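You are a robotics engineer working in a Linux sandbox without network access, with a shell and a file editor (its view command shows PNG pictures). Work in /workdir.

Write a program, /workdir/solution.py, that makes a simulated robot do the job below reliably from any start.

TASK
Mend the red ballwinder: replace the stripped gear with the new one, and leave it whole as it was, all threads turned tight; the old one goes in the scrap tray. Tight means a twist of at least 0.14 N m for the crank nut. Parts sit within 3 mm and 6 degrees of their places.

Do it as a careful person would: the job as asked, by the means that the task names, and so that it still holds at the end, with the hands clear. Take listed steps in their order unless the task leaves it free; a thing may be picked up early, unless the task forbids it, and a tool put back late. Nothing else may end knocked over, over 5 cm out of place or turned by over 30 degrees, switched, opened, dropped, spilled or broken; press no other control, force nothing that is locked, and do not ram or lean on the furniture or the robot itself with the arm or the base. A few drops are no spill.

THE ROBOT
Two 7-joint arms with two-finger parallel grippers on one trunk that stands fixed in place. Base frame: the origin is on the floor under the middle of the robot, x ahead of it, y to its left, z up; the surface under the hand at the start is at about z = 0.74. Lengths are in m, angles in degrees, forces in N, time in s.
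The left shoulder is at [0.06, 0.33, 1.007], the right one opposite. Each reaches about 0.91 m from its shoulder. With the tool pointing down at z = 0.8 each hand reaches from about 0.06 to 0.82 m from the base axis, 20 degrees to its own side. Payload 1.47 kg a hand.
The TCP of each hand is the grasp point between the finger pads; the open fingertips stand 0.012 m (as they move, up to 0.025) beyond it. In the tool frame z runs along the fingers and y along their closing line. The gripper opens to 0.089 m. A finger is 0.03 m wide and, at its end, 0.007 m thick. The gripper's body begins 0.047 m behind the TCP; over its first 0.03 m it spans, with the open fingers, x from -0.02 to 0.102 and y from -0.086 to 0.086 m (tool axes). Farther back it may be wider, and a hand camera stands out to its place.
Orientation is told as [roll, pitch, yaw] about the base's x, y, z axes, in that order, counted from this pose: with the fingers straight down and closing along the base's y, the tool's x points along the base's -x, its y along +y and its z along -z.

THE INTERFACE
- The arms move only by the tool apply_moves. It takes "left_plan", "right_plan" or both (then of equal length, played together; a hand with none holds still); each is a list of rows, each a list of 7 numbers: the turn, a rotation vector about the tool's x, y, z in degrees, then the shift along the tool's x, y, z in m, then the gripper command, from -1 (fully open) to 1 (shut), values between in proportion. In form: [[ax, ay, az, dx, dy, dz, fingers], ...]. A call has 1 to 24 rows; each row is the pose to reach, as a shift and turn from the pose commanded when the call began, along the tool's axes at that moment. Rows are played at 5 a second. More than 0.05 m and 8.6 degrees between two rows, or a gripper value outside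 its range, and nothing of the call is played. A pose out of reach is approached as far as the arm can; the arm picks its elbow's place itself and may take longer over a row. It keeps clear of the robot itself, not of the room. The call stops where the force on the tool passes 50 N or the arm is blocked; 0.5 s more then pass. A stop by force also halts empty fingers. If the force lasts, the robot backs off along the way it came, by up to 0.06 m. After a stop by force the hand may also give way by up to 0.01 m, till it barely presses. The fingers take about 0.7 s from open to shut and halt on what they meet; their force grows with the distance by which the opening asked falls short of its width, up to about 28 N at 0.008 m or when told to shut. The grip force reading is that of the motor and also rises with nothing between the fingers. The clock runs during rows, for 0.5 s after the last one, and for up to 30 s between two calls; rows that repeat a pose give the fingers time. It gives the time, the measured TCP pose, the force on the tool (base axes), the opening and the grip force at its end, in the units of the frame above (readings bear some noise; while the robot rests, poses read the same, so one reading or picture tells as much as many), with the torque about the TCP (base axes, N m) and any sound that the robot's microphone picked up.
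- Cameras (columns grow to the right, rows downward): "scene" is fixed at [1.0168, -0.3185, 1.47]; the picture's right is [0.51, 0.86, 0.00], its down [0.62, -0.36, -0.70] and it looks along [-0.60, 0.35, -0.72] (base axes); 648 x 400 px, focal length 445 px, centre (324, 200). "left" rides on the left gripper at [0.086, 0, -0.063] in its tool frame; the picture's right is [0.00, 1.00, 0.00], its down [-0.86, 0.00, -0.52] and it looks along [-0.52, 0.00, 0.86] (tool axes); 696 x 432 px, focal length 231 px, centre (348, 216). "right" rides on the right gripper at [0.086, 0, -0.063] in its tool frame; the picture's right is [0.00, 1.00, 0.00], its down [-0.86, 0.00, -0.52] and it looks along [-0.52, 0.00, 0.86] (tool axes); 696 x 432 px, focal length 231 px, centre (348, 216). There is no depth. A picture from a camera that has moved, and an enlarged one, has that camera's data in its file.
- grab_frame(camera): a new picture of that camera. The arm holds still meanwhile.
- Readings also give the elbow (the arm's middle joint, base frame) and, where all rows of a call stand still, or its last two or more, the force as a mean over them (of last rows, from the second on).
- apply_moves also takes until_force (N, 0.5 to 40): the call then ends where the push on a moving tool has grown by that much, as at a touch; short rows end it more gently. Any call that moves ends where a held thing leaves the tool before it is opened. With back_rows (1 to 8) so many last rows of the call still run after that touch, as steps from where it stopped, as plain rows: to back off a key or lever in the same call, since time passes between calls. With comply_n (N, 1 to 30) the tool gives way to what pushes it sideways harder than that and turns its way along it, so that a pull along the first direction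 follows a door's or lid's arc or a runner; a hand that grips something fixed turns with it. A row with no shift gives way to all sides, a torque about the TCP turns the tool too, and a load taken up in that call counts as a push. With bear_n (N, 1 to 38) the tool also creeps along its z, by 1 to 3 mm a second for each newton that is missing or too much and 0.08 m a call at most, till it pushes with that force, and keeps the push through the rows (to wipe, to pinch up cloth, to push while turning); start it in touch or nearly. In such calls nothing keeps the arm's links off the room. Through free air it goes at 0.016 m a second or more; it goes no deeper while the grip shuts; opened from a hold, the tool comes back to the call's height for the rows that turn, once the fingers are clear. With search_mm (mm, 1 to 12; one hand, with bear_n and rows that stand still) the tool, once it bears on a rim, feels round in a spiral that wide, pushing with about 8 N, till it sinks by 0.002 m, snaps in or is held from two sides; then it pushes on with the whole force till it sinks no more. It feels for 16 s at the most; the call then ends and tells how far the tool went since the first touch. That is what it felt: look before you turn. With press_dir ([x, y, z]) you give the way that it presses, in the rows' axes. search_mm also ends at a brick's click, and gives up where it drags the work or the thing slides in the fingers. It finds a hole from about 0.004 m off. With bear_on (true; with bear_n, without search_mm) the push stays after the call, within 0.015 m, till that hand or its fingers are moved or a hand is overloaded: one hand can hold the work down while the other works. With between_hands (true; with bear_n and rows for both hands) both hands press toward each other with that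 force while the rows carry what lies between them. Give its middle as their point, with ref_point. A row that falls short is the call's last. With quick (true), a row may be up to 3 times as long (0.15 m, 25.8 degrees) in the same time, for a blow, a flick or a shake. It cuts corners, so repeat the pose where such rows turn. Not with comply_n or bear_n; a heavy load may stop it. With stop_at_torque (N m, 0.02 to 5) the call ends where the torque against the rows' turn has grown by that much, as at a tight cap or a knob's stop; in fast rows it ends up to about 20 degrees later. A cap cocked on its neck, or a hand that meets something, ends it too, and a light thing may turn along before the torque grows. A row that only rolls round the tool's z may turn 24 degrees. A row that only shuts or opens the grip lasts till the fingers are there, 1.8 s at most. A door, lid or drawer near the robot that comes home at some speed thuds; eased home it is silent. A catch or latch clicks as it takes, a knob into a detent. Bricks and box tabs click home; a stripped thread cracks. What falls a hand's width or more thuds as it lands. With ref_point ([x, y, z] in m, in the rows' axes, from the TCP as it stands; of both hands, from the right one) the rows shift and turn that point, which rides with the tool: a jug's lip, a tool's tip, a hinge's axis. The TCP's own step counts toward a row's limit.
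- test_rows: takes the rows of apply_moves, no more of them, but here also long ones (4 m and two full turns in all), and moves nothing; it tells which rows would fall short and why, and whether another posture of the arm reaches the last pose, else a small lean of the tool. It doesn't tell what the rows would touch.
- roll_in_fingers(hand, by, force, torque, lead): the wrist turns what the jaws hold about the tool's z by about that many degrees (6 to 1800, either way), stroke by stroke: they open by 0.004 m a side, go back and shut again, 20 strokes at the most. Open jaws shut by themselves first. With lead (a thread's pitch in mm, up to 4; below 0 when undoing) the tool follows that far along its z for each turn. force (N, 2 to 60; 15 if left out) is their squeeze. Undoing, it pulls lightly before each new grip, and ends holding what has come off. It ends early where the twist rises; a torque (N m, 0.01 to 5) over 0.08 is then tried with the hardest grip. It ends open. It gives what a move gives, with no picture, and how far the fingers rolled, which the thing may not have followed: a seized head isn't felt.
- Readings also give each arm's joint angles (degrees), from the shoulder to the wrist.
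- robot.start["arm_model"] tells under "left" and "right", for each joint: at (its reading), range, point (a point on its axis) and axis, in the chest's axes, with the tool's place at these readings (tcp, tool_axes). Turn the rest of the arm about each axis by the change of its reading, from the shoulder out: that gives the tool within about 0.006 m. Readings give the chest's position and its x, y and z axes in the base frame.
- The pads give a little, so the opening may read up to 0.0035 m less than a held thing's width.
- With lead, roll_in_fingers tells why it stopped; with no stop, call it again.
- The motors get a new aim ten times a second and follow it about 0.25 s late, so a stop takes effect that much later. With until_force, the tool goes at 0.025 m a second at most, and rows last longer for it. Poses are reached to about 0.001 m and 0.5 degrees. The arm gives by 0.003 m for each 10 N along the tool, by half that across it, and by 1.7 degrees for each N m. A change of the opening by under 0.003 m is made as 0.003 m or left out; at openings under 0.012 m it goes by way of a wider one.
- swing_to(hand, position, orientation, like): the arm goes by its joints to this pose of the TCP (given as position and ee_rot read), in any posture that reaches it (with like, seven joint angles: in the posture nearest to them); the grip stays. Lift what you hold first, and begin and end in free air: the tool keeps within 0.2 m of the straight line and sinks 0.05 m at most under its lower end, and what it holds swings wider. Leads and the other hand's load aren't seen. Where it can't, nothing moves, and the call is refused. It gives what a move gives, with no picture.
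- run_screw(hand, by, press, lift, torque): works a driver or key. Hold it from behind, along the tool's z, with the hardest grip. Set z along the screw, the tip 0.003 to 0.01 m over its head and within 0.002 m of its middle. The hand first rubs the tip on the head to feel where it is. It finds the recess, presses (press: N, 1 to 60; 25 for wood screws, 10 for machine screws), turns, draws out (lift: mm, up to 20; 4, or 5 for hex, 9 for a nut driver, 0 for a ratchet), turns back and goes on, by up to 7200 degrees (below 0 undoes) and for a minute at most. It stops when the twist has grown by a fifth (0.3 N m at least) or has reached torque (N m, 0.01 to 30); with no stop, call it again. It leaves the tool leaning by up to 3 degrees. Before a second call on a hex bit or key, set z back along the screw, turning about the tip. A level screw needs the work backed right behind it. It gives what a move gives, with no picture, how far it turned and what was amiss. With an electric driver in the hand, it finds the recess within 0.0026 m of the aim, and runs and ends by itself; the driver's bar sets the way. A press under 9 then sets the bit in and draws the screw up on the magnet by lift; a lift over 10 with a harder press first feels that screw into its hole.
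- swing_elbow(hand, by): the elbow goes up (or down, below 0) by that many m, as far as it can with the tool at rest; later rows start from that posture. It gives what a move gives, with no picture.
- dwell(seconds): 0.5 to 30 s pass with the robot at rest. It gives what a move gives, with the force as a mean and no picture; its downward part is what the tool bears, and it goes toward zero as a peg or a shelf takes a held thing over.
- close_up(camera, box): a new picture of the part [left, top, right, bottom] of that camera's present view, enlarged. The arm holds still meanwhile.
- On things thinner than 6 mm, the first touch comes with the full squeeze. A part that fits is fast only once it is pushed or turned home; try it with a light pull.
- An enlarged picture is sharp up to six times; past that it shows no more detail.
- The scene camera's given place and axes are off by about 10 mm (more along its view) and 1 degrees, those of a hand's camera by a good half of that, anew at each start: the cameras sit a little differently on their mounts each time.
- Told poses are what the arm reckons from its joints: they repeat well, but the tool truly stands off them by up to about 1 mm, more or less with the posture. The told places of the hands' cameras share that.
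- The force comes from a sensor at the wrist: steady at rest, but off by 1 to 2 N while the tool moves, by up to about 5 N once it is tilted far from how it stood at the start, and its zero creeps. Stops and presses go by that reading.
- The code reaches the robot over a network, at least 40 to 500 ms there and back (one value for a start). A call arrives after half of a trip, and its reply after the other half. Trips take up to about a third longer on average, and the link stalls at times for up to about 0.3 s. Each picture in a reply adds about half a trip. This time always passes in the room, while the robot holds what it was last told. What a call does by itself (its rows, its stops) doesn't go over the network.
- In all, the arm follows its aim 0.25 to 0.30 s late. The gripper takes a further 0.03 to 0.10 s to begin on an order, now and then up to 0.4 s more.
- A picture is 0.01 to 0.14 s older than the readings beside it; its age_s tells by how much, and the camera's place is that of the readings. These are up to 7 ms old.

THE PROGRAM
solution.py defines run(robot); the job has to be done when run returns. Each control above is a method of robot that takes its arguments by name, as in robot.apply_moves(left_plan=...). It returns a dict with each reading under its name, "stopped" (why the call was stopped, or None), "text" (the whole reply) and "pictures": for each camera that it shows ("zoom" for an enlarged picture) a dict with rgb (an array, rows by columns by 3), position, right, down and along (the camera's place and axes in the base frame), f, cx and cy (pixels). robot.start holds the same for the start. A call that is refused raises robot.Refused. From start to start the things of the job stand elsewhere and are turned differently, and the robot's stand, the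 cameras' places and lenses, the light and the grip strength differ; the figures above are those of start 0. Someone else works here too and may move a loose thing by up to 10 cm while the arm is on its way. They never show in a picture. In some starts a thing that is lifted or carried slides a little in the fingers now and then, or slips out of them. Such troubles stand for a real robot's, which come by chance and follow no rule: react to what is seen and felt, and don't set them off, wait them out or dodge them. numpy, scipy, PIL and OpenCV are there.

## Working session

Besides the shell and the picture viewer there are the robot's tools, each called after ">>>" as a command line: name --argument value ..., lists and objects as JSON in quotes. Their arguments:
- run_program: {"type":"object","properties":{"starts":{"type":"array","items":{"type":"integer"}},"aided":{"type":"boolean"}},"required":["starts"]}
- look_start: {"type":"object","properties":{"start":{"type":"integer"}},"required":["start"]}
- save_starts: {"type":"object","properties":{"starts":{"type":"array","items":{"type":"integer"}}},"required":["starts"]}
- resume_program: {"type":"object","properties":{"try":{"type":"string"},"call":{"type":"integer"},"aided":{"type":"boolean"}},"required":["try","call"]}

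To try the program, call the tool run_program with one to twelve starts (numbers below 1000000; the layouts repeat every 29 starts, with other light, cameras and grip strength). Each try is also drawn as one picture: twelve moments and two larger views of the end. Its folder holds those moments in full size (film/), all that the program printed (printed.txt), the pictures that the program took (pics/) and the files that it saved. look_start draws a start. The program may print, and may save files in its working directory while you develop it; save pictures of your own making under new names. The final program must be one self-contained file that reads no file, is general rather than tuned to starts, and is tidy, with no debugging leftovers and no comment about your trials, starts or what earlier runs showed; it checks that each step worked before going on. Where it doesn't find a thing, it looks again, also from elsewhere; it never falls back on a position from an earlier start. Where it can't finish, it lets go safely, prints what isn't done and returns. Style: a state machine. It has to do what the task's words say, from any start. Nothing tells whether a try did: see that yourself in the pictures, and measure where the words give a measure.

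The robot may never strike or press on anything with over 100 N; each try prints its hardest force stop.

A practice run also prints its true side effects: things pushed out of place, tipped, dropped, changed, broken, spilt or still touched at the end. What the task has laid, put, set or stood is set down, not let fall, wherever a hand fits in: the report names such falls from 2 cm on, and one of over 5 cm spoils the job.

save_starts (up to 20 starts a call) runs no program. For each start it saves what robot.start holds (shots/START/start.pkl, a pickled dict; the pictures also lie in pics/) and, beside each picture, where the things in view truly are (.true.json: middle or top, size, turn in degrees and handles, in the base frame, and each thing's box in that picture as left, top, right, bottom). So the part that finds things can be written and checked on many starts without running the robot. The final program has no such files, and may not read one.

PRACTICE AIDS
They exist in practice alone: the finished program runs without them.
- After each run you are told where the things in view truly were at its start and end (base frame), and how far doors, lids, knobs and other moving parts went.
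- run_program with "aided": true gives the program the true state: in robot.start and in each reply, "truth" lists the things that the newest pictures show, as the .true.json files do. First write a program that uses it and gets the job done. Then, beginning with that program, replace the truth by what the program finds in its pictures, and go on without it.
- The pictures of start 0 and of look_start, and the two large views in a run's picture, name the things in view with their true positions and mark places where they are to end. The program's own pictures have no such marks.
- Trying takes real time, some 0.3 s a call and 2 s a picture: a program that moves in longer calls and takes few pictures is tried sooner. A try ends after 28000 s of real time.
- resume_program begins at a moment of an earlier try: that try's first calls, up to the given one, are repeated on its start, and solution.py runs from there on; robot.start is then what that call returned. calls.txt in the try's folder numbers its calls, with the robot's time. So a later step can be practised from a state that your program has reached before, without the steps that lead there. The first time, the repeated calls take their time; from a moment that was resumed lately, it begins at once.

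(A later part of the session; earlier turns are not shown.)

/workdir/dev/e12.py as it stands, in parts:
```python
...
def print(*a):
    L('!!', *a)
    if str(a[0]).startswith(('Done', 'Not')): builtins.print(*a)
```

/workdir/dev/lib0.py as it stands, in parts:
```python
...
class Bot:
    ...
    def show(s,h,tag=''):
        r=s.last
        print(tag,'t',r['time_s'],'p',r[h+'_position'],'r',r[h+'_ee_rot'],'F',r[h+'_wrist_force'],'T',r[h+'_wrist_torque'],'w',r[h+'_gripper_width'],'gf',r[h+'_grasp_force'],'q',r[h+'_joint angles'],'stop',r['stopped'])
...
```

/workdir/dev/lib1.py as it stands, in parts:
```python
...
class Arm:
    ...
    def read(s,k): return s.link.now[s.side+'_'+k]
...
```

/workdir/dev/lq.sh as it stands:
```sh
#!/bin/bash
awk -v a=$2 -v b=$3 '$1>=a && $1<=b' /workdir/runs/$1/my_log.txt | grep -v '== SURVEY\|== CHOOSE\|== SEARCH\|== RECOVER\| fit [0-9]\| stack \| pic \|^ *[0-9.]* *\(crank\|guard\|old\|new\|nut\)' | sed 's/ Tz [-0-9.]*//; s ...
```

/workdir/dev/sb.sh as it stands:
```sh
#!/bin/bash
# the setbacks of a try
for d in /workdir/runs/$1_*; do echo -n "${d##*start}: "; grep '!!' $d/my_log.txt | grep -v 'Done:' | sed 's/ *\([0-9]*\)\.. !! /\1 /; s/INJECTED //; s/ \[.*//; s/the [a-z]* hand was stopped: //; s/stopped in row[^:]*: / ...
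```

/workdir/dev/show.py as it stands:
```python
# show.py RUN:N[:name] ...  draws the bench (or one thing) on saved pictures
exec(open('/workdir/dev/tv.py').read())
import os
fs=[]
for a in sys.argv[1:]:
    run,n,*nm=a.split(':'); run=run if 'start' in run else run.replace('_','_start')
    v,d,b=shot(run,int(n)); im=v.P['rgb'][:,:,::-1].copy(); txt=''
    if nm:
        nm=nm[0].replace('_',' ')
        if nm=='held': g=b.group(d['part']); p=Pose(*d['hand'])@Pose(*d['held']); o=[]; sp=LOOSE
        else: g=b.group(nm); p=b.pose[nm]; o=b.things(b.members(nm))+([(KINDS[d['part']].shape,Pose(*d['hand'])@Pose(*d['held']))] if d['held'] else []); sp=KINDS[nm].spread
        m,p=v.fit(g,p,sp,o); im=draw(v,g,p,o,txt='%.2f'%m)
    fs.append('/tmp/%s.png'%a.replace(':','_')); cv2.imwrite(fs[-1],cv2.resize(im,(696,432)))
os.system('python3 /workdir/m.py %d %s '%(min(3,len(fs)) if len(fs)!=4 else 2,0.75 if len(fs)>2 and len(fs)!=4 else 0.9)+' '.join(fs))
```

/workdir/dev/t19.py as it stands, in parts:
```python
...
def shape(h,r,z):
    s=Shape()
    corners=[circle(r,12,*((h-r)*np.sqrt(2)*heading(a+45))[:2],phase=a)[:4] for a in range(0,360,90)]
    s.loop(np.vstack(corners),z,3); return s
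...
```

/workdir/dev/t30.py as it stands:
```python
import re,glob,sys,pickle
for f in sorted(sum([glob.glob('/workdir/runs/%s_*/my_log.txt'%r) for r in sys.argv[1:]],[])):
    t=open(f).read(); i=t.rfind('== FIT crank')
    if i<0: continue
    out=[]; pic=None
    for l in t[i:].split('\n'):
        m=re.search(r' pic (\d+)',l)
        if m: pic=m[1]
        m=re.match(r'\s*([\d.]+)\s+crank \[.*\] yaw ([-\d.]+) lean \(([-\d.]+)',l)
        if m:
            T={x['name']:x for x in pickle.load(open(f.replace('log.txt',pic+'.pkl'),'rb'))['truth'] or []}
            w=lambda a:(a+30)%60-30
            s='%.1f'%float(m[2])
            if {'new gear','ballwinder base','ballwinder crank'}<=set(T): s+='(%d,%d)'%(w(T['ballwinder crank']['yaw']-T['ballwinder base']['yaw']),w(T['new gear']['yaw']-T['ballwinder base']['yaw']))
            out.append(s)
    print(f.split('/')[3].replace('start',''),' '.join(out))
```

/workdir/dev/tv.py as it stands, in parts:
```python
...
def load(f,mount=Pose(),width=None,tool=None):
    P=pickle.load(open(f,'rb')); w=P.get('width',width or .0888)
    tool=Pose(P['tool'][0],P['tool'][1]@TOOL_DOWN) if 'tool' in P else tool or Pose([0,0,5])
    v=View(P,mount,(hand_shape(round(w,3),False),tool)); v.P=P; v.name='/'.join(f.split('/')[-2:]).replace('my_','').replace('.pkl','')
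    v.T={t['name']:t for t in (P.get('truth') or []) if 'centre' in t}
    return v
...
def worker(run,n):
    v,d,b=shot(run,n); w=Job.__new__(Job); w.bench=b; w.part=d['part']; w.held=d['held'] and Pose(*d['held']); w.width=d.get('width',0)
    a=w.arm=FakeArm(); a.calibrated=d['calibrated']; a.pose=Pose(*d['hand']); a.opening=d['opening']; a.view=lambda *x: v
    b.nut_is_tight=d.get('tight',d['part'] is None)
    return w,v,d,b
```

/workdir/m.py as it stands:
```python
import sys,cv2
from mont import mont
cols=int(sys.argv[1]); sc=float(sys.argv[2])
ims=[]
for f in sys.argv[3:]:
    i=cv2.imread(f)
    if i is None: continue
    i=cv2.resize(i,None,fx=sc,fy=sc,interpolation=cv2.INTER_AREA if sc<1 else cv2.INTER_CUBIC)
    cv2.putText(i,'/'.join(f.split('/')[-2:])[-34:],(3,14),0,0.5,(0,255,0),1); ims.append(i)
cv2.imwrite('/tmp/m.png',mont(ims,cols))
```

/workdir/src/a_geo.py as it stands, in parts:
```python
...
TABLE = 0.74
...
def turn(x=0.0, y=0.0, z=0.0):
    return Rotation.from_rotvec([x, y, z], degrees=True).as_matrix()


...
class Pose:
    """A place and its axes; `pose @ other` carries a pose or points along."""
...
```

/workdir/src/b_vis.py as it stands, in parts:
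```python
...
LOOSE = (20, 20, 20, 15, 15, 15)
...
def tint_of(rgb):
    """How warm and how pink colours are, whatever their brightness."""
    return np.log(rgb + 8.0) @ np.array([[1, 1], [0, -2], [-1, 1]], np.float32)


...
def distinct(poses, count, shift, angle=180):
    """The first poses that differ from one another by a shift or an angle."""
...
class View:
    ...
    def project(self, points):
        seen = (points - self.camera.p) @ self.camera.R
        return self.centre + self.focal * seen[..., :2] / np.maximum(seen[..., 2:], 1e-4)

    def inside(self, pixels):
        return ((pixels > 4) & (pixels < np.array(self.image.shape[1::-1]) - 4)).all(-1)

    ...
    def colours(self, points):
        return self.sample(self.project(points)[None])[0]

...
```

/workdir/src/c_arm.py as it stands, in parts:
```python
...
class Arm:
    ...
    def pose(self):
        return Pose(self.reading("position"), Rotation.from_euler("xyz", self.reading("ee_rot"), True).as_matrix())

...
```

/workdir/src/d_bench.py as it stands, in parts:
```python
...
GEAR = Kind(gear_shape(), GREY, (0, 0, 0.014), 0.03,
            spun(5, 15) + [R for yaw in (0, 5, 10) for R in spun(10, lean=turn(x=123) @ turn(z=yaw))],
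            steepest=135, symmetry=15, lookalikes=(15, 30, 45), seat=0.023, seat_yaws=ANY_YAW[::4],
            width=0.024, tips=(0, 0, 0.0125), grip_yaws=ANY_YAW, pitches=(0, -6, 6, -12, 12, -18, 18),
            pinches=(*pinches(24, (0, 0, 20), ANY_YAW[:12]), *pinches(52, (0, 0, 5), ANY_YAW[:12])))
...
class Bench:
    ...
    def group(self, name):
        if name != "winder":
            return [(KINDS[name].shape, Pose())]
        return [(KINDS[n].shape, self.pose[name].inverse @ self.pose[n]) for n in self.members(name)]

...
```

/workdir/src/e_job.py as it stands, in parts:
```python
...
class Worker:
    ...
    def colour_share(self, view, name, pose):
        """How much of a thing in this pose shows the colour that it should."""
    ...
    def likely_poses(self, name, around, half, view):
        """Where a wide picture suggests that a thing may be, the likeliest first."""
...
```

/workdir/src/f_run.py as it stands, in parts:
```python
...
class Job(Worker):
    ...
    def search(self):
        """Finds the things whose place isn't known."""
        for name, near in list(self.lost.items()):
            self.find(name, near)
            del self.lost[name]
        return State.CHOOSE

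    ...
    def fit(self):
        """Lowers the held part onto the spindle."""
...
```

>>> run_program --starts '[3,16,19,20,24,25,26,27,28,30,33,37]' --aided true

```text
start 3: the program ran to its end; ended at 1239 s after 502 calls; force stops 0; side effects: none; picture: runs/023_start3/film.png
truly, at the start (base frame, m): ballwinder base middle [0.579, 0.035, 0.798], turned -77.0 degrees; new gear middle [0.666, -0.309, 0.762], turned -147.0 degrees; gear guard middle [0.571, 0.069, 0.78], turned -77.0 degrees; ballwinder crank middle [0.55, 0.074, 0.81], turned -77.0 degrees; crank nut middle [0.569, 0.079, 0.81], turned -77.0 degrees; stripped gear middle [0.569, 0.079, 0.779], turned -77.0 degrees; scrap tray top [0.661, 0.217, 0.744], turned -85.0 degrees
truly, at the end (base frame, m): ballwinder base middle [0.579, 0.035, 0.798], turned -77.0 degrees; new gear middle [0.569, 0.079, 0.779], turned -134.0 degrees; gear guard middle [0.571, 0.069, 0.78], turned -77.0 degrees; ballwinder crank middle [0.551, 0.074, 0.81], turned -75.0 degrees; crank nut middle [0.569, 0.079, 0.81], turned 165.0 degrees; stripped gear middle [0.661, 0.217, 0.76], turned -51.0 degrees; scrap tray top [0.661, 0.217, 0.744], turned -85.0 degrees; bead organiser red lid middle [0.287, -0.549, 0.786], turned to -0.0 degrees (shut 0.0, open 110.0); bead organiser orange lid middle [0.247, -0.551, 0.786], turned to -0.0 degrees (shut 0.0, open 110.0); bead organiser yellow lid middle [0.208, -0.553, 0.786], turned to -0.0 degrees (shut 0.0, open 110.0); bead organiser green lid middle [0.168, -0.556, 0.786], turned to -0.0 degrees (shut 0.0, open 110.0); bead organiser middle [0.188, -0.557, 0.772], turned -176.0 degrees; small yellow t-shirt middle [0.653, 0.417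, 0.751], its own corners (two of the hem, then the upper outer ends) [[0.688, 0.311, 0.754], [0.612, 0.306, 0.748], [0.588, 0.383, 0.749], [0.72, 0.393, 0.751]], the middle of its top edge [0.665, 0.307, 0.75], 27% lying open; bead organiser blue lid middle [0.129, -0.558, 0.786], turned to -0.0 degrees (shut 0.0, open 110.0)
truly, parts that move: bead organiser red lid turns from 0 (shut) to 110 (open) degrees: -0 at the start, -0 to -0 on the way, -0 at the end; bead organiser orange lid turns from 0 (shut) to 110 (open) degrees: -0 at the start, -0 to -0 on the way, -0 at the end; bead organiser yellow lid turns from 0 (shut) to 110 (open) degrees: -0 at the start, -0 to -0 on the way, -0 at the end; bead organiser green lid turns from 0 (shut) to 110 (open) degrees: -0 at the start, -0 to -0 on the way, -0 at the end; bead organiser blue lid turns from 0 (shut) to 110 (open) degrees: -0 at the start, -0 to -0 on the way, -0 at the end
Done: the new gear is in, the nut is tight and the old gear is in the tray.

start 16: the program ran to its end; ended at 1058 s after 349 calls; force stops 0; side effects: none; picture: runs/023_start16/film.png
truly, at the start (base frame, m): ballwinder base middle [0.654, 0.066, 0.798], turned -3.0 degrees; new gear middle [0.71, 0.211, 0.765], turned 76.0 degrees; gear guard middle [0.619, 0.068, 0.78], turned -3.0 degrees; ballwinder crank middle [0.608, 0.05, 0.81], turned -3.0 degrees; crank nut middle [0.609, 0.069, 0.81], turned -3.0 degrees; scrap tray top [0.727, -0.221, 0.744], turned 106.0 degrees
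truly, at the end (base frame, m): ballwinder base middle [0.654, 0.066, 0.798], turned -4.0 degrees; new gear middle [0.609, 0.069, 0.779], turned 57.0 degrees; gear guard middle [0.618, 0.069, 0.78], turned -4.0 degrees; ballwinder crank middle [0.607, 0.05, 0.81], turned -5.0 degrees; crank nut middle [0.609, 0.069, 0.81], turned 46.0 degrees; stripped gear middle [0.726, -0.22, 0.76], turned -42.0 degrees; scrap tray top [0.727, -0.221, 0.744], turned 106.0 degrees
Done: the new gear is in, the nut is tight and the old gear is in the tray.

start 19: the program ran to its end; ended at 1068 s after 430 calls; force stops 0; side effects: none; picture: runs/023_start19/film.png
truly, at the start (base frame, m): ballwinder base middle [0.694, -0.054, 0.798], turned -8.0 degrees; new gear middle [0.687, 0.155, 0.765], turned 138.0 degrees; gear guard middle [0.659, -0.049, 0.78], turned -8.0 degrees; ballwinder crank middle [0.647, -0.067, 0.81], turned -8.0 degrees; crank nut middle [0.65, -0.048, 0.81], turned -8.0 degrees; scrap tray top [0.644, -0.279, 0.744], turned 101.0 degrees; scrap tray middle [0.644, -0.279, 0.75], turned 101.0 degrees; repair board middle [0.64, 0.152, 0.751], turned 73.0 degrees
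truly, at the end (base frame, m): ballwinder base middle [0.694, -0.054, 0.798], turned -8.0 degrees; new gear middle [0.649, -0.047, 0.779], turned 112.0 degrees; gear guard middle [0.66, -0.049, 0.78], turned -8.0 degrees; ballwinder crank middle [0.647, -0.066, 0.81], turned -8.0 degrees; crank nut middle [0.65, -0.048, 0.81], turned 36.0 degrees; stripped gear middle [0.643, -0.279, 0.76], turned -28.0 degrees; scrap tray top [0.644, -0.279, 0.744], turned 101.0 degrees; scrap tray middle [0.644, -0.279, 0.75], turned 101.0 degrees; small yellow t-shirt middle [0.645, -0.498, 0.751], its own corners (two of the hem, then the upper outer ends) [[0.62, -0.389, 0.754], [0.696, -0.391, 0.748], [0.713, -0.47, 0.749], [0.581, -0.468, 0.751]], the middle of its top edge [0.643, -0.387, 0.75], 27% lying open
Done: the new gear is in, the nut is tight and the old gear is in the tray.

start 20: the program ran to its end; ended at 991 s after 370 calls; force stops 0; side effects: none; picture: runs/023_start20/film.png
truly, at the start (base frame, m): ballwinder base middle [0.525, 0.001, 0.798], turned 81.0 degrees; new gear middle [0.698, 0.235, 0.764], turned -77.0 degrees; gear guard middle [0.519, -0.034, 0.78], turned 81.0 degrees; ballwinder crank middle [0.536, -0.047, 0.81], turned 81.0 degrees; crank nut middle [0.517, -0.044, 0.81], turned 81.0 degrees; stripped gear middle [0.517, -0.044, 0.779], turned 81.0 degrees; scrap tray top [0.639, -0.198, 0.744], turned 82.0 degrees; repair board middle [0.638, 0.247, 0.751], turned 81.0 degrees; scrap tray middle [0.639, -0.198, 0.75], turned 82.0 degrees
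truly, at the end (base frame, m): ballwinder base middle [0.524, 0.0, 0.798], turned 80.0 degrees; new gear middle [0.515, -0.044, 0.779], turned -102.0 degrees; gear guard middle [0.518, -0.034, 0.78], turned 80.0 degrees; ballwinder crank middle [0.534, -0.048, 0.81], turned 78.0 degrees; crank nut middle [0.516, -0.044, 0.81], turned -175.0 degrees; stripped gear middle [0.641, -0.196, 0.76], turned 60.0 degrees; scrap tray top [0.639, -0.198, 0.744], turned 82.0 degrees; repair board middle [0.638, 0.247, 0.751], turned 81.0 degrees; small yellow t-shirt middle [0.66, -0.436, 0.751], its own corners (two of the hem, then the upper outer ends) [[0.633, -0.327, 0.754], [0.708, -0.328, 0.748], [0.727, -0.406, 0.749], [0.595, -0.407, 0.751]], the middle of its top edge [0.656, -0.325, 0.75], 27% lying open
Done: the new gear is in, the nut is tight and the old gear is in the tray.

start 24: the program ran to its end; ended at 958 s after 340 calls; force stops 0; side effects: none; picture: runs/023_start24/film.png
truly, at the start (base frame, m): ballwinder base middle [0.661, -0.031, 0.798], turned 79.0 degrees; new gear middle [0.69, 0.292, 0.765], turned 0.0 degrees; gear guard middle [0.655, -0.066, 0.78], turned 79.0 degrees; ballwinder crank middle [0.672, -0.079, 0.81], turned 79.0 degrees; crank nut middle [0.653, -0.076, 0.81], turned 79.0 degrees; scrap tray top [0.672, -0.209, 0.744], turned 85.0 degrees
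truly, at the end (base frame, m): ballwinder base middle [0.661, -0.032, 0.798], turned 79.0 degrees; new gear middle [0.652, -0.076, 0.779], turned -41.0 degrees; gear guard middle [0.654, -0.066, 0.78], turned 79.0 degrees; ballwinder crank middle [0.67, -0.08, 0.81], turned 78.0 degrees; crank nut middle [0.652, -0.076, 0.81], turned -169.0 degrees; stripped gear middle [0.671, -0.209, 0.76], turned 79.0 degrees; scrap tray top [0.672, -0.209, 0.744], turned 85.0 degrees; small yellow t-shirt middle [0.652, -0.443, 0.751], its own corners (two of the hem, then the upper outer ends) [[0.636, -0.332, 0.754], [0.711, -0.339, 0.748], [0.722, -0.419, 0.749], [0.591, -0.408, 0.751]], the middle of its top edge [0.658, -0.332, 0.75], 27% lying open
Done: the new gear is in, the nut is tight and the old gear is in the tray.

start 25: the program ran to its end; ended at 1166 s after 429 calls; force stops 0; side effects: none; picture: runs/023_start25/film.png
truly, at the start (base frame, m): ballwinder base middle [0.548, -0.087, 0.798], turned 142.0 degrees; new gear middle [0.696, 0.181, 0.763], turned -94.0 degrees; gear guard middle [0.576, -0.108, 0.78], turned 142.0 degrees; ballwinder crank middle [0.595, -0.1, 0.81], turned 142.0 degrees; crank nut middle [0.583, -0.115, 0.81], turned 142.0 degrees; stripped gear middle [0.584, -0.114, 0.779], turned 142.0 degrees; scrap tray top [0.668, -0.271, 0.744], turned 101.0 degrees; scrap tray middle [0.668, -0.271, 0.75], turned 101.0 degrees; small yellow t-shirt middle [0.643, -0.518, 0.751], its own corners (two of the hem, then the upper outer ends) [[0.617, -0.408, 0.754], [0.693, -0.411, 0.748], [0.71, -0.489, 0.749], [0.578, -0.488, 0.751]], the middle of its top edge [0.64, -0.407, 0.75], 27% lying open
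truly, at the end (base frame, m): ballwinder base middle [0.548, -0.087, 0.798], turned 142.0 degrees; new gear middle [0.584, -0.115, 0.779], turned -93.0 degrees; gear guard middle [0.576, -0.108, 0.78], turned 142.0 degrees; ballwinder crank middle [0.594, -0.099, 0.81], turned 144.0 degrees; crank nut middle [0.584, -0.115, 0.81], turned -53.0 degrees; stripped gear middle [0.668, -0.271, 0.76], turned 124.0 degrees; scrap tray top [0.668, -0.271, 0.744], turned 101.0 degrees; small yellow t-shirt middle [0.643, -0.518, 0.751], its own corners (two of the hem, then the upper outer ends) [[0.617, -0.408, 0.754], [0.693, -0.411, 0.748], [0.71, -0.489, 0.749], [0.578, -0.488, 0.751]], the middle of its top edge [0.64, -0.407, 0.75], 27% lying open; scrap tray middle [0.668, -0.271, 0.75], turned 101.0 degrees
Done: the new gear is in, the nut is tight and the old gear is in the tray.

start 26: the program ran to its end; ended at 918 s after 356 calls; force stops 0; side effects: none; picture: runs/023_start26/film.png
truly, at the start (base frame, m): ballwinder base middle [0.663, -0.095, 0.798], turned 60.0 degrees; new gear middle [0.675, 0.19, 0.765], turned -148.0 degrees; gear guard middle [0.646, -0.126, 0.78], turned 60.0 degrees; ballwinder crank middle [0.658, -0.144, 0.81], turned 60.0 degrees; crank nut middle [0.641, -0.134, 0.81], turned 60.0 degrees; stripped gear middle [0.641, -0.134, 0.779], turned 60.0 degrees; scrap tray top [0.684, -0.338, 0.744], turned 107.0 degrees; scrap tray middle [0.684, -0.338, 0.75], turned 107.0 degrees
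truly, at the end (base frame, m): ballwinder base middle [0.663, -0.095, 0.798], turned 60.0 degrees; new gear middle [0.64, -0.134, 0.779], turned -179.0 degrees; gear guard middle [0.645, -0.127, 0.78], turned 60.0 degrees; ballwinder crank middle [0.657, -0.143, 0.81], turned 61.0 degrees; crank nut middle [0.64, -0.134, 0.81], turned 121.0 degrees; stripped gear middle [0.683, -0.338, 0.76], turned 40.0 degrees; scrap tray top [0.684, -0.338, 0.744], turned 107.0 degrees
Done: the new gear is in, the nut is tight and the old gear is in the tray.

start 27: the program ran to its end; ended at 1004 s after 336 calls; force stops 0; side effects: none; picture: runs/023_start27/film.png
truly, at the start (base frame, m): ballwinder base middle [0.611, 0.042, 0.798], turned 24.0 degrees; new gear middle [0.767, 0.266, 0.765], turned -11.0 degrees; gear guard middle [0.579, 0.027, 0.78], turned 24.0 degrees; ballwinder crank middle [0.578, 0.006, 0.81], turned 24.0 degrees; crank nut middle [0.57, 0.023, 0.81], turned 24.0 degrees; stripped gear middle [0.57, 0.023, 0.779], turned 24.0 degrees; scrap tray top [0.706, -0.165, 0.744], turned 101.0 degrees
truly, at the end (base frame, m): ballwinder base middle [0.61, 0.042, 0.798], turned 24.0 degrees; new gear middle [0.569, 0.024, 0.779], turned -36.0 degrees; gear guard middle [0.578, 0.028, 0.78], turned 23.0 degrees; ballwinder crank middle [0.577, 0.007, 0.81], turned 23.0 degrees; crank nut middle [0.569, 0.024, 0.81], turned -166.0 degrees; stripped gear middle [0.707, -0.164, 0.76], turned 5.0 degrees; scrap tray top [0.706, -0.165, 0.744], turned 101.0 degrees
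Done: the new gear is in, the nut is tight and the old gear is in the tray.

start 28: the program ran to its end; ended at 6377 s after 1617 calls; force stops 0; side effects: baller nut on the floor; picture: runs/023_start28/film.png
truly, at the start (base frame, m): ballwinder base middle [0.552, -0.042, 0.798], turned -108.0 degrees; new gear middle [0.709, -0.222, 0.765], turned -75.0 degrees; gear guard middle [0.563, -0.008, 0.78], turned -108.0 degrees; ballwinder crank middle [0.548, 0.007, 0.81], turned -108.0 degrees; crank nut middle [0.566, 0.001, 0.81], turned -108.0 degrees; stripped gear middle [0.566, 0.001, 0.779], turned -108.0 degrees; scrap tray top [0.6, 0.209, 0.744], turned -96.0 degrees; scrap tray middle [0.6, 0.209, 0.75], turned -96.0 degrees; small yellow t-shirt middle [0.595, 0.41, 0.751], its own corners (two of the hem, then the upper outer ends) [[0.636, 0.306, 0.754], [0.561, 0.297, 0.748], [0.532, 0.372, 0.749], [0.663, 0.39, 0.751]], the middle of its top edge [0.613, 0.301, 0.75], 27% lying open
truly, at the end (base frame, m): ballwinder base middle [0.552, -0.042, 0.798], turned -109.0 degrees; new gear middle [0.709, -0.222, 0.765], turned -75.0 degrees; gear guard middle [0.564, -0.009, 0.78], turned -109.0 degrees; ballwinder crank middle [0.548, 0.008, 0.81], turned -111.0 degrees; crank nut middle [0.24, -0.13, 0.007], turned 31.0 degrees; stripped gear middle [0.567, 0.0, 0.779], turned -110.0 degrees; scrap tray top [0.6, 0.209, 0.744], turned -96.0 degrees; bead organiser red lid middle [0.283, -0.574, 0.786], turned to -0.0 degrees (shut 0.0, open 110.0); bead organiser orange lid middle [0.243, -0.579, 0.786], turned to -0.0 degrees (shut 0.0, open 110.0); small yellow t-shirt middle [0.595, 0.41, 0.751], its own corners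 (two of the hem, then the upper outer ends) [[0.636, 0.306, 0.754], [0.561, 0.297, 0.748], [0.532, 0.372, 0.749], [0.663, 0.39, 0.751]], the middle of its top edge [0.613, 0.301, 0.75], 27% lying open; bead organiser yellow lid middle [0.204, -0.583, 0.786], turned to -0.0 degrees (shut 0.0, open 110.0); scrap tray middle [0.6, 0.209, 0.75], turned -96.0 degrees; bead organiser green lid middle [0.164, -0.588, 0.786], turned to -0.0 degrees (shut 0.0, open 110.0); bead organiser middle [0.184, -0.588, 0.772], turned -173.0 degrees
truly, parts that move: bead organiser red lid turns from 0 (shut) to 110 (open) degrees: -0 at the start, -0 to -0 on the way, -0 at the end; bead organiser orange lid turns from 0 (shut) to 110 (open) degrees: -0 at the start, -0 to -0 on the way, -0 at the end; bead organiser yellow lid turns from 0 (shut) to 110 (open) degrees: -0 at the start, -0 to -0 on the way, -0 at the end; bead organiser green lid turns from 0 (shut) to 110 (open) degrees: -0 at the start, -0 to -0 on the way, -0 at the end
Not done: the new gear isn't fitted; the nut isn't fitted; the nut isn't tight; the old gear isn't in the tray

start 30: the program ran to its end; ended at 1231 s after 421 calls; force stops 0; side effects: none; picture: runs/023_start30/film.png
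truly, at the start (base frame, m): ballwinder base middle [0.693, 0.15, 0.798], turned 85.0 degrees; new gear middle [0.568, 0.404, 0.763], turned -89.0 degrees; gear guard middle [0.69, 0.115, 0.78], turned 85.0 degrees; ballwinder crank middle [0.708, 0.103, 0.81], turned 85.0 degrees; crank nut middle [0.689, 0.105, 0.81], turned 85.0 degrees; scrap tray top [0.694, -0.121, 0.744], turned 95.0 degrees; scrap tray middle [0.694, -0.121, 0.75], turned 95.0 degrees
truly, at the end (base frame, m): ballwinder base middle [0.693, 0.15, 0.798], turned 85.0 degrees; new gear middle [0.688, 0.105, 0.779], turned -95.0 degrees; gear guard middle [0.69, 0.115, 0.78], turned 84.0 degrees; ballwinder crank middle [0.707, 0.103, 0.81], turned 83.0 degrees; crank nut middle [0.689, 0.105, 0.81], turned -28.0 degrees; stripped gear middle [0.683, -0.111, 0.76], turned 80.0 degrees; scrap tray top [0.694, -0.121, 0.744], turned 95.0 degrees; repair board middle [0.64, 0.379, 0.751], turned 103.0 degrees
Done: the new gear is in, the nut is tight and the old gear is in the tray.

start 33: the program ran to its end; ended at 950 s after 354 calls; force stops 0; side effects: none; picture: runs/023_start33/film.png
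truly, at the start (base frame, m): ballwinder base middle [0.695, 0.025, 0.798], turned 59.0 degrees; new gear middle [0.662, 0.261, 0.765], turned -125.0 degrees; gear guard middle [0.676, -0.005, 0.78], turned 59.0 degrees; ballwinder crank middle [0.687, -0.023, 0.81], turned 59.0 degrees; crank nut middle [0.671, -0.013, 0.81], turned 59.0 degrees; stripped gear middle [0.671, -0.013, 0.779], turned 59.0 degrees; scrap tray top [0.67, -0.185, 0.744], turned 88.0 degrees; repair board middle [0.637, 0.23, 0.751], turned 94.0 degrees
truly, at the end (base frame, m): ballwinder base middle [0.694, 0.025, 0.798], turned 58.0 degrees; new gear middle [0.67, -0.013, 0.779], turned -121.0 degrees; gear guard middle [0.676, -0.005, 0.78], turned 58.0 degrees; ballwinder crank middle [0.686, -0.023, 0.81], turned 57.0 degrees; crank nut middle [0.671, -0.013, 0.81], turned 92.0 degrees; stripped gear middle [0.67, -0.186, 0.76], turned 39.0 degrees; scrap tray top [0.67, -0.185, 0.744], turned 88.0 degrees; repair board middle [0.637, 0.23, 0.751], turned 94.0 degrees
Done: the new gear is in, the nut is tight and the old gear is in the tray.

start 37: the program ran to its end; ended at 1348 s after 541 calls; force stops 0; side effects: none; picture: runs/023_start37/film.png
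truly, at the start (base frame, m): ballwinder base middle [0.659, -0.051, 0.798], turned 122.0 degrees; new gear middle [0.747, 0.204, 0.764], turned 157.0 degrees; gear guard middle [0.678, -0.081, 0.78], turned 122.0 degrees; ballwinder crank middle [0.699, -0.079, 0.81], turned 122.0 degrees; crank nut middle [0.683, -0.089, 0.81], turned 122.0 degrees; stripped gear middle [0.683, -0.089, 0.779], turned 122.0 degrees; scrap tray top [0.756, -0.281, 0.744], turned 95.0 degrees
truly, at the end (base frame, m): ballwinder base middle [0.659, -0.051, 0.798], turned 122.0 degrees; new gear middle [0.683, -0.089, 0.779], turned 63.0 degrees; gear guard middle [0.678, -0.081, 0.78], turned 122.0 degrees; ballwinder crank middle [0.698, -0.079, 0.81], turned 122.0 degrees; crank nut middle [0.683, -0.089, 0.81], turned 166.0 degrees; stripped gear middle [0.747, -0.282, 0.76], turned 102.0 degrees; scrap tray top [0.756, -0.281, 0.744], turned 95.0 degrees
Done: the new gear is in, the nut is tight and the old gear is in the tray.
```

```bash
cd /workdir; dev/sb.sh 023 480; echo; python3 dev/t30.py 023; t=$(grep -m1 '!!' runs/023_start28/my_log.txt | awk '{print int($1)}'); dev/lq.sh 023_start28 $((t-8)) $((t+110)) 150 | grep -v ' 0.000 ' | head -50
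```

```text
16: 338 DROP nut;339 PUT_DOWN: left;392 DROP nut;394 PUT_DOWN: left;463 DROP nut;465 PUT_DOWN: left;
19: 410 DROP crank;411 PUT_DOWN: left;464 PUT_DOWN: crank gone;671 DROP guard;673 FIT: left;773 DROP crank;774 FIT: left;
20: 335 DROP nut;336 PUT_DOWN: left;409 DROP nut;410 PUT_DOWN: left;445 DROP crank;446 PUT_DOWN: left;636 FIT: left;
24: 345 DROP nut;347 PUT_DOWN: left;402 DROP nut;403 PUT_DOWN: nut slipped out of fingers;441 DROP crank;442 PUT_DOWN: left;
25: 468 DROP nut;469 PUT_DOWN: left;558 DROP nut;560 PUT_DOWN: left;648 PUT_DOWN: nut gone;857 DROP guard;859 FIT: left;894 FIT: left hand met something on its way down;
26: 511 PICK: new gear gone;541 DROP new gear;2x 542 FIT: left;
27: 380 DROP nut;381 PUT_DOWN: nut slipped out of fingers;429 DROP crank;430 PUT_DOWN: left;
28: 378 DROP nut;379 PUT_DOWN: left;5x 694 SEARCH: can't find nut;2110 PICK: it fell short;2128 PICK: nut gone;13x 2443 SEARCH: can't find nut;6350 Not done: new gear isn't fitted; nut isn't fitted; nut isn't tight; old gear isn't in tray;
3: 433 DROP nut;434 PUT_DOWN: left;468 DROP nut;469 PUT_DOWN: left;507 DROP nut;2x 508 PUT_DOWN: left;623 PUT_DOWN: nut gone;659 PUT_DOWN: left;848 PICK: guard slipped out of fingers;888 FIT: left;947 PICK: guard slipped out of fingers;
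30: 421 DROP nut;422 PUT_DOWN: left;489 PUT_DOWN: nut gone;555 DROP crank;557 PUT_DOWN: left;633 DROP crank;635 PUT_DOWN: left;747 PICK: new gear gone;877 FIT: left;
33: 336 DROP nut;338 PUT_DOWN: left;396 DROP nut;397 PUT_DOWN: nut slipped out of fingers;477 DROP crank;478 PUT_DOWN: left;
37: 241 SEARCH: can't find new gear;580 UNSCREW: nut slipped out of fingers;580 RECOVER: left;638 DROP crank;640 PUT_DOWN: left;723 DROP crank;724 PUT_DOWN: left;772 DROP crank;773 PUT_DOWN: left;

023_16 0.6(0,0) 0.2(0,0) 0.7(1,1) 1.4(1,1) -0.5(0,1) -0.6(-1,1) -1.2(-1,1) -0.8(-1,1)
023_19 1.7(2,0) 2.0(2,0) 1.6(2,0) 1.6(1,0) -0.1(0,0) -0.5(0,0) -0.1(0,0)
023_20 0.9(1,-2) 0.7(1,-2) 0.7(1,-2) 0.6(1,-2) 0.7(0,-2) -1.5(-2,-2) -1.4(-2,-2)
023_24 0.7(1,1) 0.8(1,1) 0.6(1,1) 0.1(0,1) -1.1(-1,0) -1.5(-1,0) -1.9(-1,0)
023_25 1.2(1,5) 0.9(1,5) 1.1(2,5) 2.3(2,5) 2.8(3,5) 2.0(2,5) 2.0(2,5)
023_26 2.4(3,1) 2.8(3,1) 1.9(3,1) 1.9(2,1) 1.4(1,1) 0.1(1,1) -0.1(1,1)
023_27 2.4(2,0) 0.0(2,0) 1.7(1,0) 1.2(1,0) -0.6(0,0) -0.4(-1,0) -0.4(-1,0)
023_3 1.4(2,3) 1.5(2,3) 2.3(2,3) 2.4(3,3) 2.3(2,3) 2.1(2,3) 1.6(2,3)
023_30 0.8(1,0) 1.4(1,0) 0.4(0,0) 1.1(0,0) -1.0(-1,0) -2.0(-2,0) -0.6(-2,0) -1.8(-2,0)
023_33 1.1(2,1) 0.5(2,1) 1.0(2,1) 0.9(1,1) -0.4(0,1) -0.9(-1,1) -1.3(-1,1)
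023_37 0.3(1,1) 0.6(1,1) 0.2(1,1) 0.4(1,1) -0.6(0,1) -1.1(0,1) -0.9(0,1)
 373.8 roll_ r 0 {'by': -800.0,'force': 22,'lead': -1.25,'torque': 0.5} [566.1 0.0 845.0] yaw 32.5 (0.7 -0.4) w 25.2 F [-0.3,0.2,-0.6] fingers rolled:
 373.8 held True nut [0.5 -0.3 -29.8] yaw -90.0 (-0.9 0.5)
 375.5 apply r 2 {'uf': 10} [565.8 -0.2 852.0] yaw 32.5 (0.7 -0.4) w 25.2 F [-0.2,0.2,-0.5] 
 375.5 == PUT_DOWN nut ['old gear','guard','crank']
 378.5 apply r 9 [492.8 -0.4 866.8] yaw 9.0 (0.8 -0.4) w 39.1 F [-0.3,-0.1,-0.1] 
 378.5 !! INJECTED DROP nut [493.6 -0.2 837.0] yaw -80.9 (-0.2 -0.1)
 379.9 apply r 1 [492.8 -0.4 866.6] yaw 9.0 (0.8 -0.3) w 0.0 F [-0.2,0.2,0.0] heard: thud
 379.9 !! PUT_DOWN: the right hand was stopped: the held thing left the tool
 381.5 apply r 4 [492.1 -0.5 910.7] yaw 9.0 (0.8 -0.4) w 0.0 F [-0.3,0.4,-0.1] 
 384.1 apply r 9 [493.3 -0.1 960.5] yaw -22.7 (0.1 -0.1) w 0.0 F [-0.6,-0.1,-0.2] 
 385.7 apply r 1 [494.1 -0.3 960.3] yaw -22.7 (0.1 -0.1) w 88.8 F [-0.4,0.2,0.0] 
 414.7 apply r 20 [493.6 0.0 960.2] yaw -142.7 (0.0 0.1) w 88.8 F [-0.4,0.2,0.0] 
 414.7 recognise 047 nut (False,) 0.438 [541.7 -2.1 841.9] yaw -108.3 (-27.6 -82.5)
 414.7 recognise 049 nut (False,) 0.401 [585.5 26.3 802.9] yaw 161.4 (-84.3 28.3)
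 414.7 recognise 047 nut (True,) 0.447 [541.7 -2.2 841.8] yaw -108.4 (-27.6 -82.5)
 439.6 apply r 21 [493.8 -0.2 960.4] yaw 97.1 (0.1 0.2) w 88.8 F [-0.3,0.2,-0.1] 
 439.6 recognise 051 nut (False,) 0.465 [563.5 28.9 793.0] yaw -108.7 (-29.4 -86.6)
 439.6 recognise 052 nut (False,) 0.402 [558.9 -52.3 802.9] yaw -18.5 (91.4 -30.7)
 439.6 recognise 051 nut (True,) 0.465 [563.5 28.9 793.0] yaw -108.7 (-29.4 -86.6)
 439.6 recognise 052 nut (True,) 0.401 [558.9 -52.3 803.0] yaw -18.5 (91.4 -30.6)
 439.6 recognise 054 nut (True,) 0.410 [559.2 -52.3 801.9] yaw -18.7 (91.4 -30.6)
 469.6 swing r 0 [379.7 -359.9 1077.2] yaw -55.2 (0.0 0.0) w 88.8 F [-0.3,0.3,-0.4] 
 471.2 swing l 0 [501.3 168.0 1020.1] yaw 0.1 (0.2 0.2) w 88.8 F [0.2,-0.2,0.5] 
 473.4 apply l 3 [498.5 171.4 1019.6] yaw 0.1 (-0.3 -0.3) w 88.8 F [0.5,0.0,0.2] 
 473.4 recognise 058 nut (True,) 0.431 [559.6 61.7 799.0] yaw -17.8 (73.1 -24.8)
 473.4 recognise 059 nut (True,) 0.417 [517.0 -28.2 792.4] yaw 65.5 (19.4 57.0)
```

```bash
cd /workdir && grep 'recognise.*new gear' runs/023_start37/my_log.txt | awk '$1<470' | sed 's/   */ /g' | awk '$6>0.3' | cut -c1-110| head -30; echo; dev/lq.sh 023_start37 570 600 150 | head -14; echo;  awk '/== FIT new gear/{p=1} /== PICK guard .*new gear/{p=0} p' runs/023_start25/my_log.txt | grep -v ' fit \| pic \|stack' | sed 's/ q \[[^]]*\]//; s/   */ /g; s/until_force/uf/; s/, .press_dir[^}]*//' | cut -c1-140
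```

```text
 578.3 roll_ r 0 {'by': -788.8691638689548,'force': 22,'lead': -1.25,'torque': 0.5} [682.7 -88.8 846.8] yaw 13.4 (-0.7 0.2) w 25.3 F [-0.2,0.3,-0.1] f
 578.3 held True nut [0.3 0.3 -31.5] yaw 0.0 (1.0 -0.3)
 580.2 apply r 2 {'uf': 10} [682.6 -88.4 853.0] yaw 13.4 (-0.7 0.2) w 0.0 F [0.2,0.4,0.1] STOP 2 (right hand): the held thing left the tool
 580.2 !! UNSCREW: the nut slipped out of the fingers
 580.9 apply r 6 [682.2 -88.3 861.8] yaw 13.4 (-0.7 0.2) w 0.0 F [-0.4,0.6,0.2] STOP 1 (right hand): the held thing left the tool
 580.9 !! RECOVER: the right hand was stopped: STOP 1 (right hand): the held thing left the tool
 582.6 apply r 5 [682.3 -87.8 910.0] yaw 13.5 (-0.7 0.2) w 0.0 F [0.1,0.6,0.3] 
 585.7 apply r 12 [682.5 -88.4 959.7] yaw -38.7 (-0.1 -0.2) w 0.0 F [0.0,0.2,-0.1] 
 587.2 apply r 1 [682.6 -88.6 959.8] yaw -38.7 (-0.1 -0.2) w 88.9 F [-0.1,0.1,0.2] 
 587.2 recognise 108 nut (False,) 0.759 [682.7 -88.9 811.7] yaw -0.0 (-0.8 -0.2)
 587.2 == UNSCREW nut ['old gear','guard','crank','nut']
 587.2 grip right [682.6 -88.5 841.7] yaw -45.0 (-0.8 -0.2) held [0.0 0.0 -30.0] yaw 45.0 (0.0 0.0) w 0.026 -> table left 0
 593.0 apply r 1 [682.6 -88.6 959.9] yaw -38.7 (-0.1 -0.2) w 38.5 F [-0.1,0.1,0.2] 
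 595.5 apply r 9 [682.5 -88.0 891.5] yaw -44.8 (-0.8 -0.2) w 38.5 F [0.2,0.6,0.3] 

 813.1 == FIT new gear [] real 2094 cpu 231
 819.6 apply l 24 [577.7 -38.8 826.0] yaw 158.5 lean (-3.4 -5.2) w 22.8 F [-0.2, 0.0, -0.1] Tz 0.000 
 823.5 apply l 16 [523.7 -135.9 865.2] yaw 157.0 lean (-4.7 -11.1) w 22.8 F [-0.3, -0.1, 0.2] Tz 0.010 
 823.5 recognise 106 winder () 0.881 [583.1 -114.9 739.8] yaw 141.9 lean (-0.0 -0.0)
 826.3 apply l 9 [579.9 -112.7 865.9] yaw 157.0 lean (-4.7 -11.1) w 22.8 F [-0.4, -0.1, -0.1] Tz 0.010 
 826.3 held True new gear [3.2 0.2 -41.1] yaw -131.6 lean (0.1 -11.9)
 828.4 apply l 3 [579.7 -113.0 865.8] yaw 153.8 lean (-5.3 -10.9) w 22.8 F [-0.4, 0.0, -0.1] Tz 0.000 
 829.3 apply l 1 {'uf': 4} [579.7 -113.0 863.7] yaw 153.8 lean (-5.3 -10.9) w 22.8 F [-0.3, -0.1, 0.1] Tz 0.010 
 830.2 apply l 1 {'uf': 4} [579.7 -113.0 861.1] yaw 153.8 lean (-5.3 -10.9) w 22.8 F [-0.4, 0.0, 0.3] Tz 0.010 
 831.1 apply l 1 {'uf': 4} [578.8 -112.3 858.7] yaw 153.8 lean (-5.3 -10.9) w 22.8 F [-0.3, -0.1, 0.1] Tz 0.010 
 832.0 apply l 1 {'uf': 4} [578.7 -112.2 856.1] yaw 153.8 lean (-5.3 -10.9) w 22.8 F [-0.4, -0.2, 0.1] Tz 0.010 
 834.0 apply l 17 {'uf': 4} [579.0 -112.5 842.9] yaw 153.8 lean (-5.3 -10.9) w 22.4 F [-0.2, -0.4, 0.1] Tz 0.020 stopped in row 7 (left hand
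 839.2 apply l 3 {'bear_n': 5, 'search_mm': 2} [578.1 -112.7 803.8] yaw 153.8 lean (-5.7 -11.7) w 22.4 F [-0.3, -0.3, 1.1] Tz 0.010 the left
 840.3 apply l 1 [578.1 -112.6 803.7] yaw 153.8 lean (-5.7 -11.6) w 35.6 F [-0.3, 0.0, 0.4] Tz 0.010 
 842.0 apply l 5 [567.7 -107.6 852.1] yaw 153.8 lean (-5.7 -11.6) w 35.6 F [-0.2, -0.3, 0.0] Tz 0.020 
 842.0 recognise 108 winder () 0.830 [583.2 -115.0 739.8] yaw 142.0 lean (-0.0 -0.0)
 842.0 new gear [0.0 0.0 0.0] yaw -117.9 lean (0.0 0.0) True
 842.0 == CHOOSE new gear ['new gear'] real 2172 cpu 232
```

```bash
cd /workdir && grep 'recognise.*new gear' runs/023_start37/my_log.txt | awk '$1<470' | sed 's/   */ /g' | awk '$7>0.3' | cut -c1-110| head -30; python3 - <<'EOF'
import pickle
d=pickle.load(open('/workdir/runs/023_start37/my_001.pkl','rb'))
for t in d['truth']: 
    if t['name'] in('new gear','repair board'): print({k:v for k,v in t.items() if k in('name','centre','yaw','tilt')})
print(d['tint'])
EOF
```

```text
 116.3 recognise 030 new gear (False,) 0.445 [666.1 145.7 767.4] yaw -83.3 lean (-9.1 -127.8)
 136.2 recognise 036 new gear (False,) 0.418 [731.6 -321.3 779.1] yaw -157.0 lean (-121.1 -7.7)
 259.1 recognise 070 new gear (False,) 0.451 [666.9 162.5 767.5] yaw -103.4 lean (-9.1 -128.0)
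 277.7 recognise 077 new gear (False,) 0.450 [723.7 -315.8 790.4] yaw -155.7 lean (-119.2 -5.9)
 329.9 recognise 089 new gear (False,) 0.455 [726.1 -88.9 781.3] yaw -112.2 lean (-115.7 -78.7)
 366.0 recognise 100 new gear (False,) 0.851 [745.6 198.1 749.8] yaw -24.4 lean (-21.7 1.5)
{'name': 'new gear', 'centre': [0.747, 0.204, 0.764], 'yaw': 157.0, 'tilt': 22}
{'name': 'repair board', 'centre': [0.73, 0.144, 0.751], 'yaw': 86.0, 'tilt': 0}
[ 0.59652034 -0.0427194 ]
```

```bash
cd /workdir && cat > /tmp/t.py <<'EOF'
exec(open('/workdir/dev/tv.py').read())
true=Pose([.7456,.1981,.7498],turn(-21.7,1.5)@turn(z=-24.4))
fs=[]
for n in range(5,101):
    d=pickle.load(open('/workdir/runs/023_start37/my_%03d.pkl'%n,'rb'))
    if d['P']['f']>260 or not d['calibrated']: continue
    w,v,d,b=worker('023_start37',n); u=v.project(true@GEAR.middle)
    if not v.inside(u): continue
    m,p=v.fit(b.group('new gear'),true,LOOSE,slack=2)
    L=w.likely_poses('new gear',w.arm.pose.p+[.1,0,0],.3,v)
    cell=GEAR.radius/22; g=distinct(v.search(b.group('new gear'),GEAR.tint,GEAR.rests,np.array([*(w.arm.pose.p+[.1,0,0])[:2],TABLE]),.3,cell),30,.02)
    rank=[i for i,q in enumerate(g) if np.linalg.norm(q@GEAR.middle-true@GEAR.middle)<.02]
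    print(n,d['side'],u.round(),'match %.2f share %.2f'%(m,w.colour_share(v,'new gear',true)),'rank',rank,[int(1000*np.linalg.norm(q@GEAR.middle-true@GEAR.middle)) for q in L], 'board' in b.pose, np.median(tint_of(v.colours(true@GEAR.shape.core))-v.table_tint,0))
    fs.append(n)
print(fs)
import os; os.system('python3 dev/show.py '+' '.join('023_37:%d'%n for n in (fs[0],100)))
EOF
python3 /tmp/t.py
```

```text
7 left [365. 278.] match 0.66 share 0.99 rank [4, 6, 7] [8, 106, 97, 11] False [-0.3475  0.0121]
22 right [547. 280.] match 0.70 share 1.00 rank [] [264, 525, 268, 274] True [-0.34    0.0252]
28 left [364. 278.] match 0.67 share 0.98 rank [3, 5, 7] [11, 101, 16, 114] True [-0.3454  0.0127]
33 right [543. 279.] match 0.66 share 0.98 rank [] [268, 278, 131, 252] True [-0.3433  0.0261]
38 left [177. 204.] match 0.72 share 0.97 rank [3, 4, 8] [9, 91, 12, 364] True [-0.3316  0.0186]
48 left [479. 289.] match 0.65 share 1.00 rank [8, 9] [268, 280, 288, 129] True [-0.3505  0.0224]
53 right [404. 331.] match 0.67 share 0.99 rank [] [515, 289, 281, 286] True [-0.3506  0.0199]
58 left [340. 228.] match 0.70 share 1.00 rank [1, 2, 6, 9] [12, 8, 218, 241] True [-0.3319  0.0135]
63 right [624. 199.] match 0.66 share 0.99 rank [] [512, 487, 278, 309] True [-0.3429  0.0178]
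68 left [364. 279.] match 0.63 share 1.00 rank [3, 6, 7] [103, 258, 12, 259] True [-0.3515  0.0202]
73 right [547. 281.] match 0.64 share 0.98 rank [] [270, 519, 273, 247] True [-0.3413  0.0262]
78 left [177. 203.] match 0.71 share 0.98 rank [4, 5, 7] [21, 13, 12, 104] True [-0.3369  0.0148]
88 left [476. 289.] match 0.68 share 1.00 rank [8, 9] [277, 259, 258, 300] True [-0.3482  0.0107]
93 right [407. 331.] match 0.63 share 0.97 rank [] [516, 272, 128, 272] True [-0.3459  0.0222]
98 left [338. 227.] match 0.69 share 1.00 rank [2, 4, 8] [15, 10, 234, 216] True [-0.3443  0.0163]
[7, 22, 28, 33, 38, 48, 53, 58, 63, 68, 73, 78, 88, 93, 98]
```

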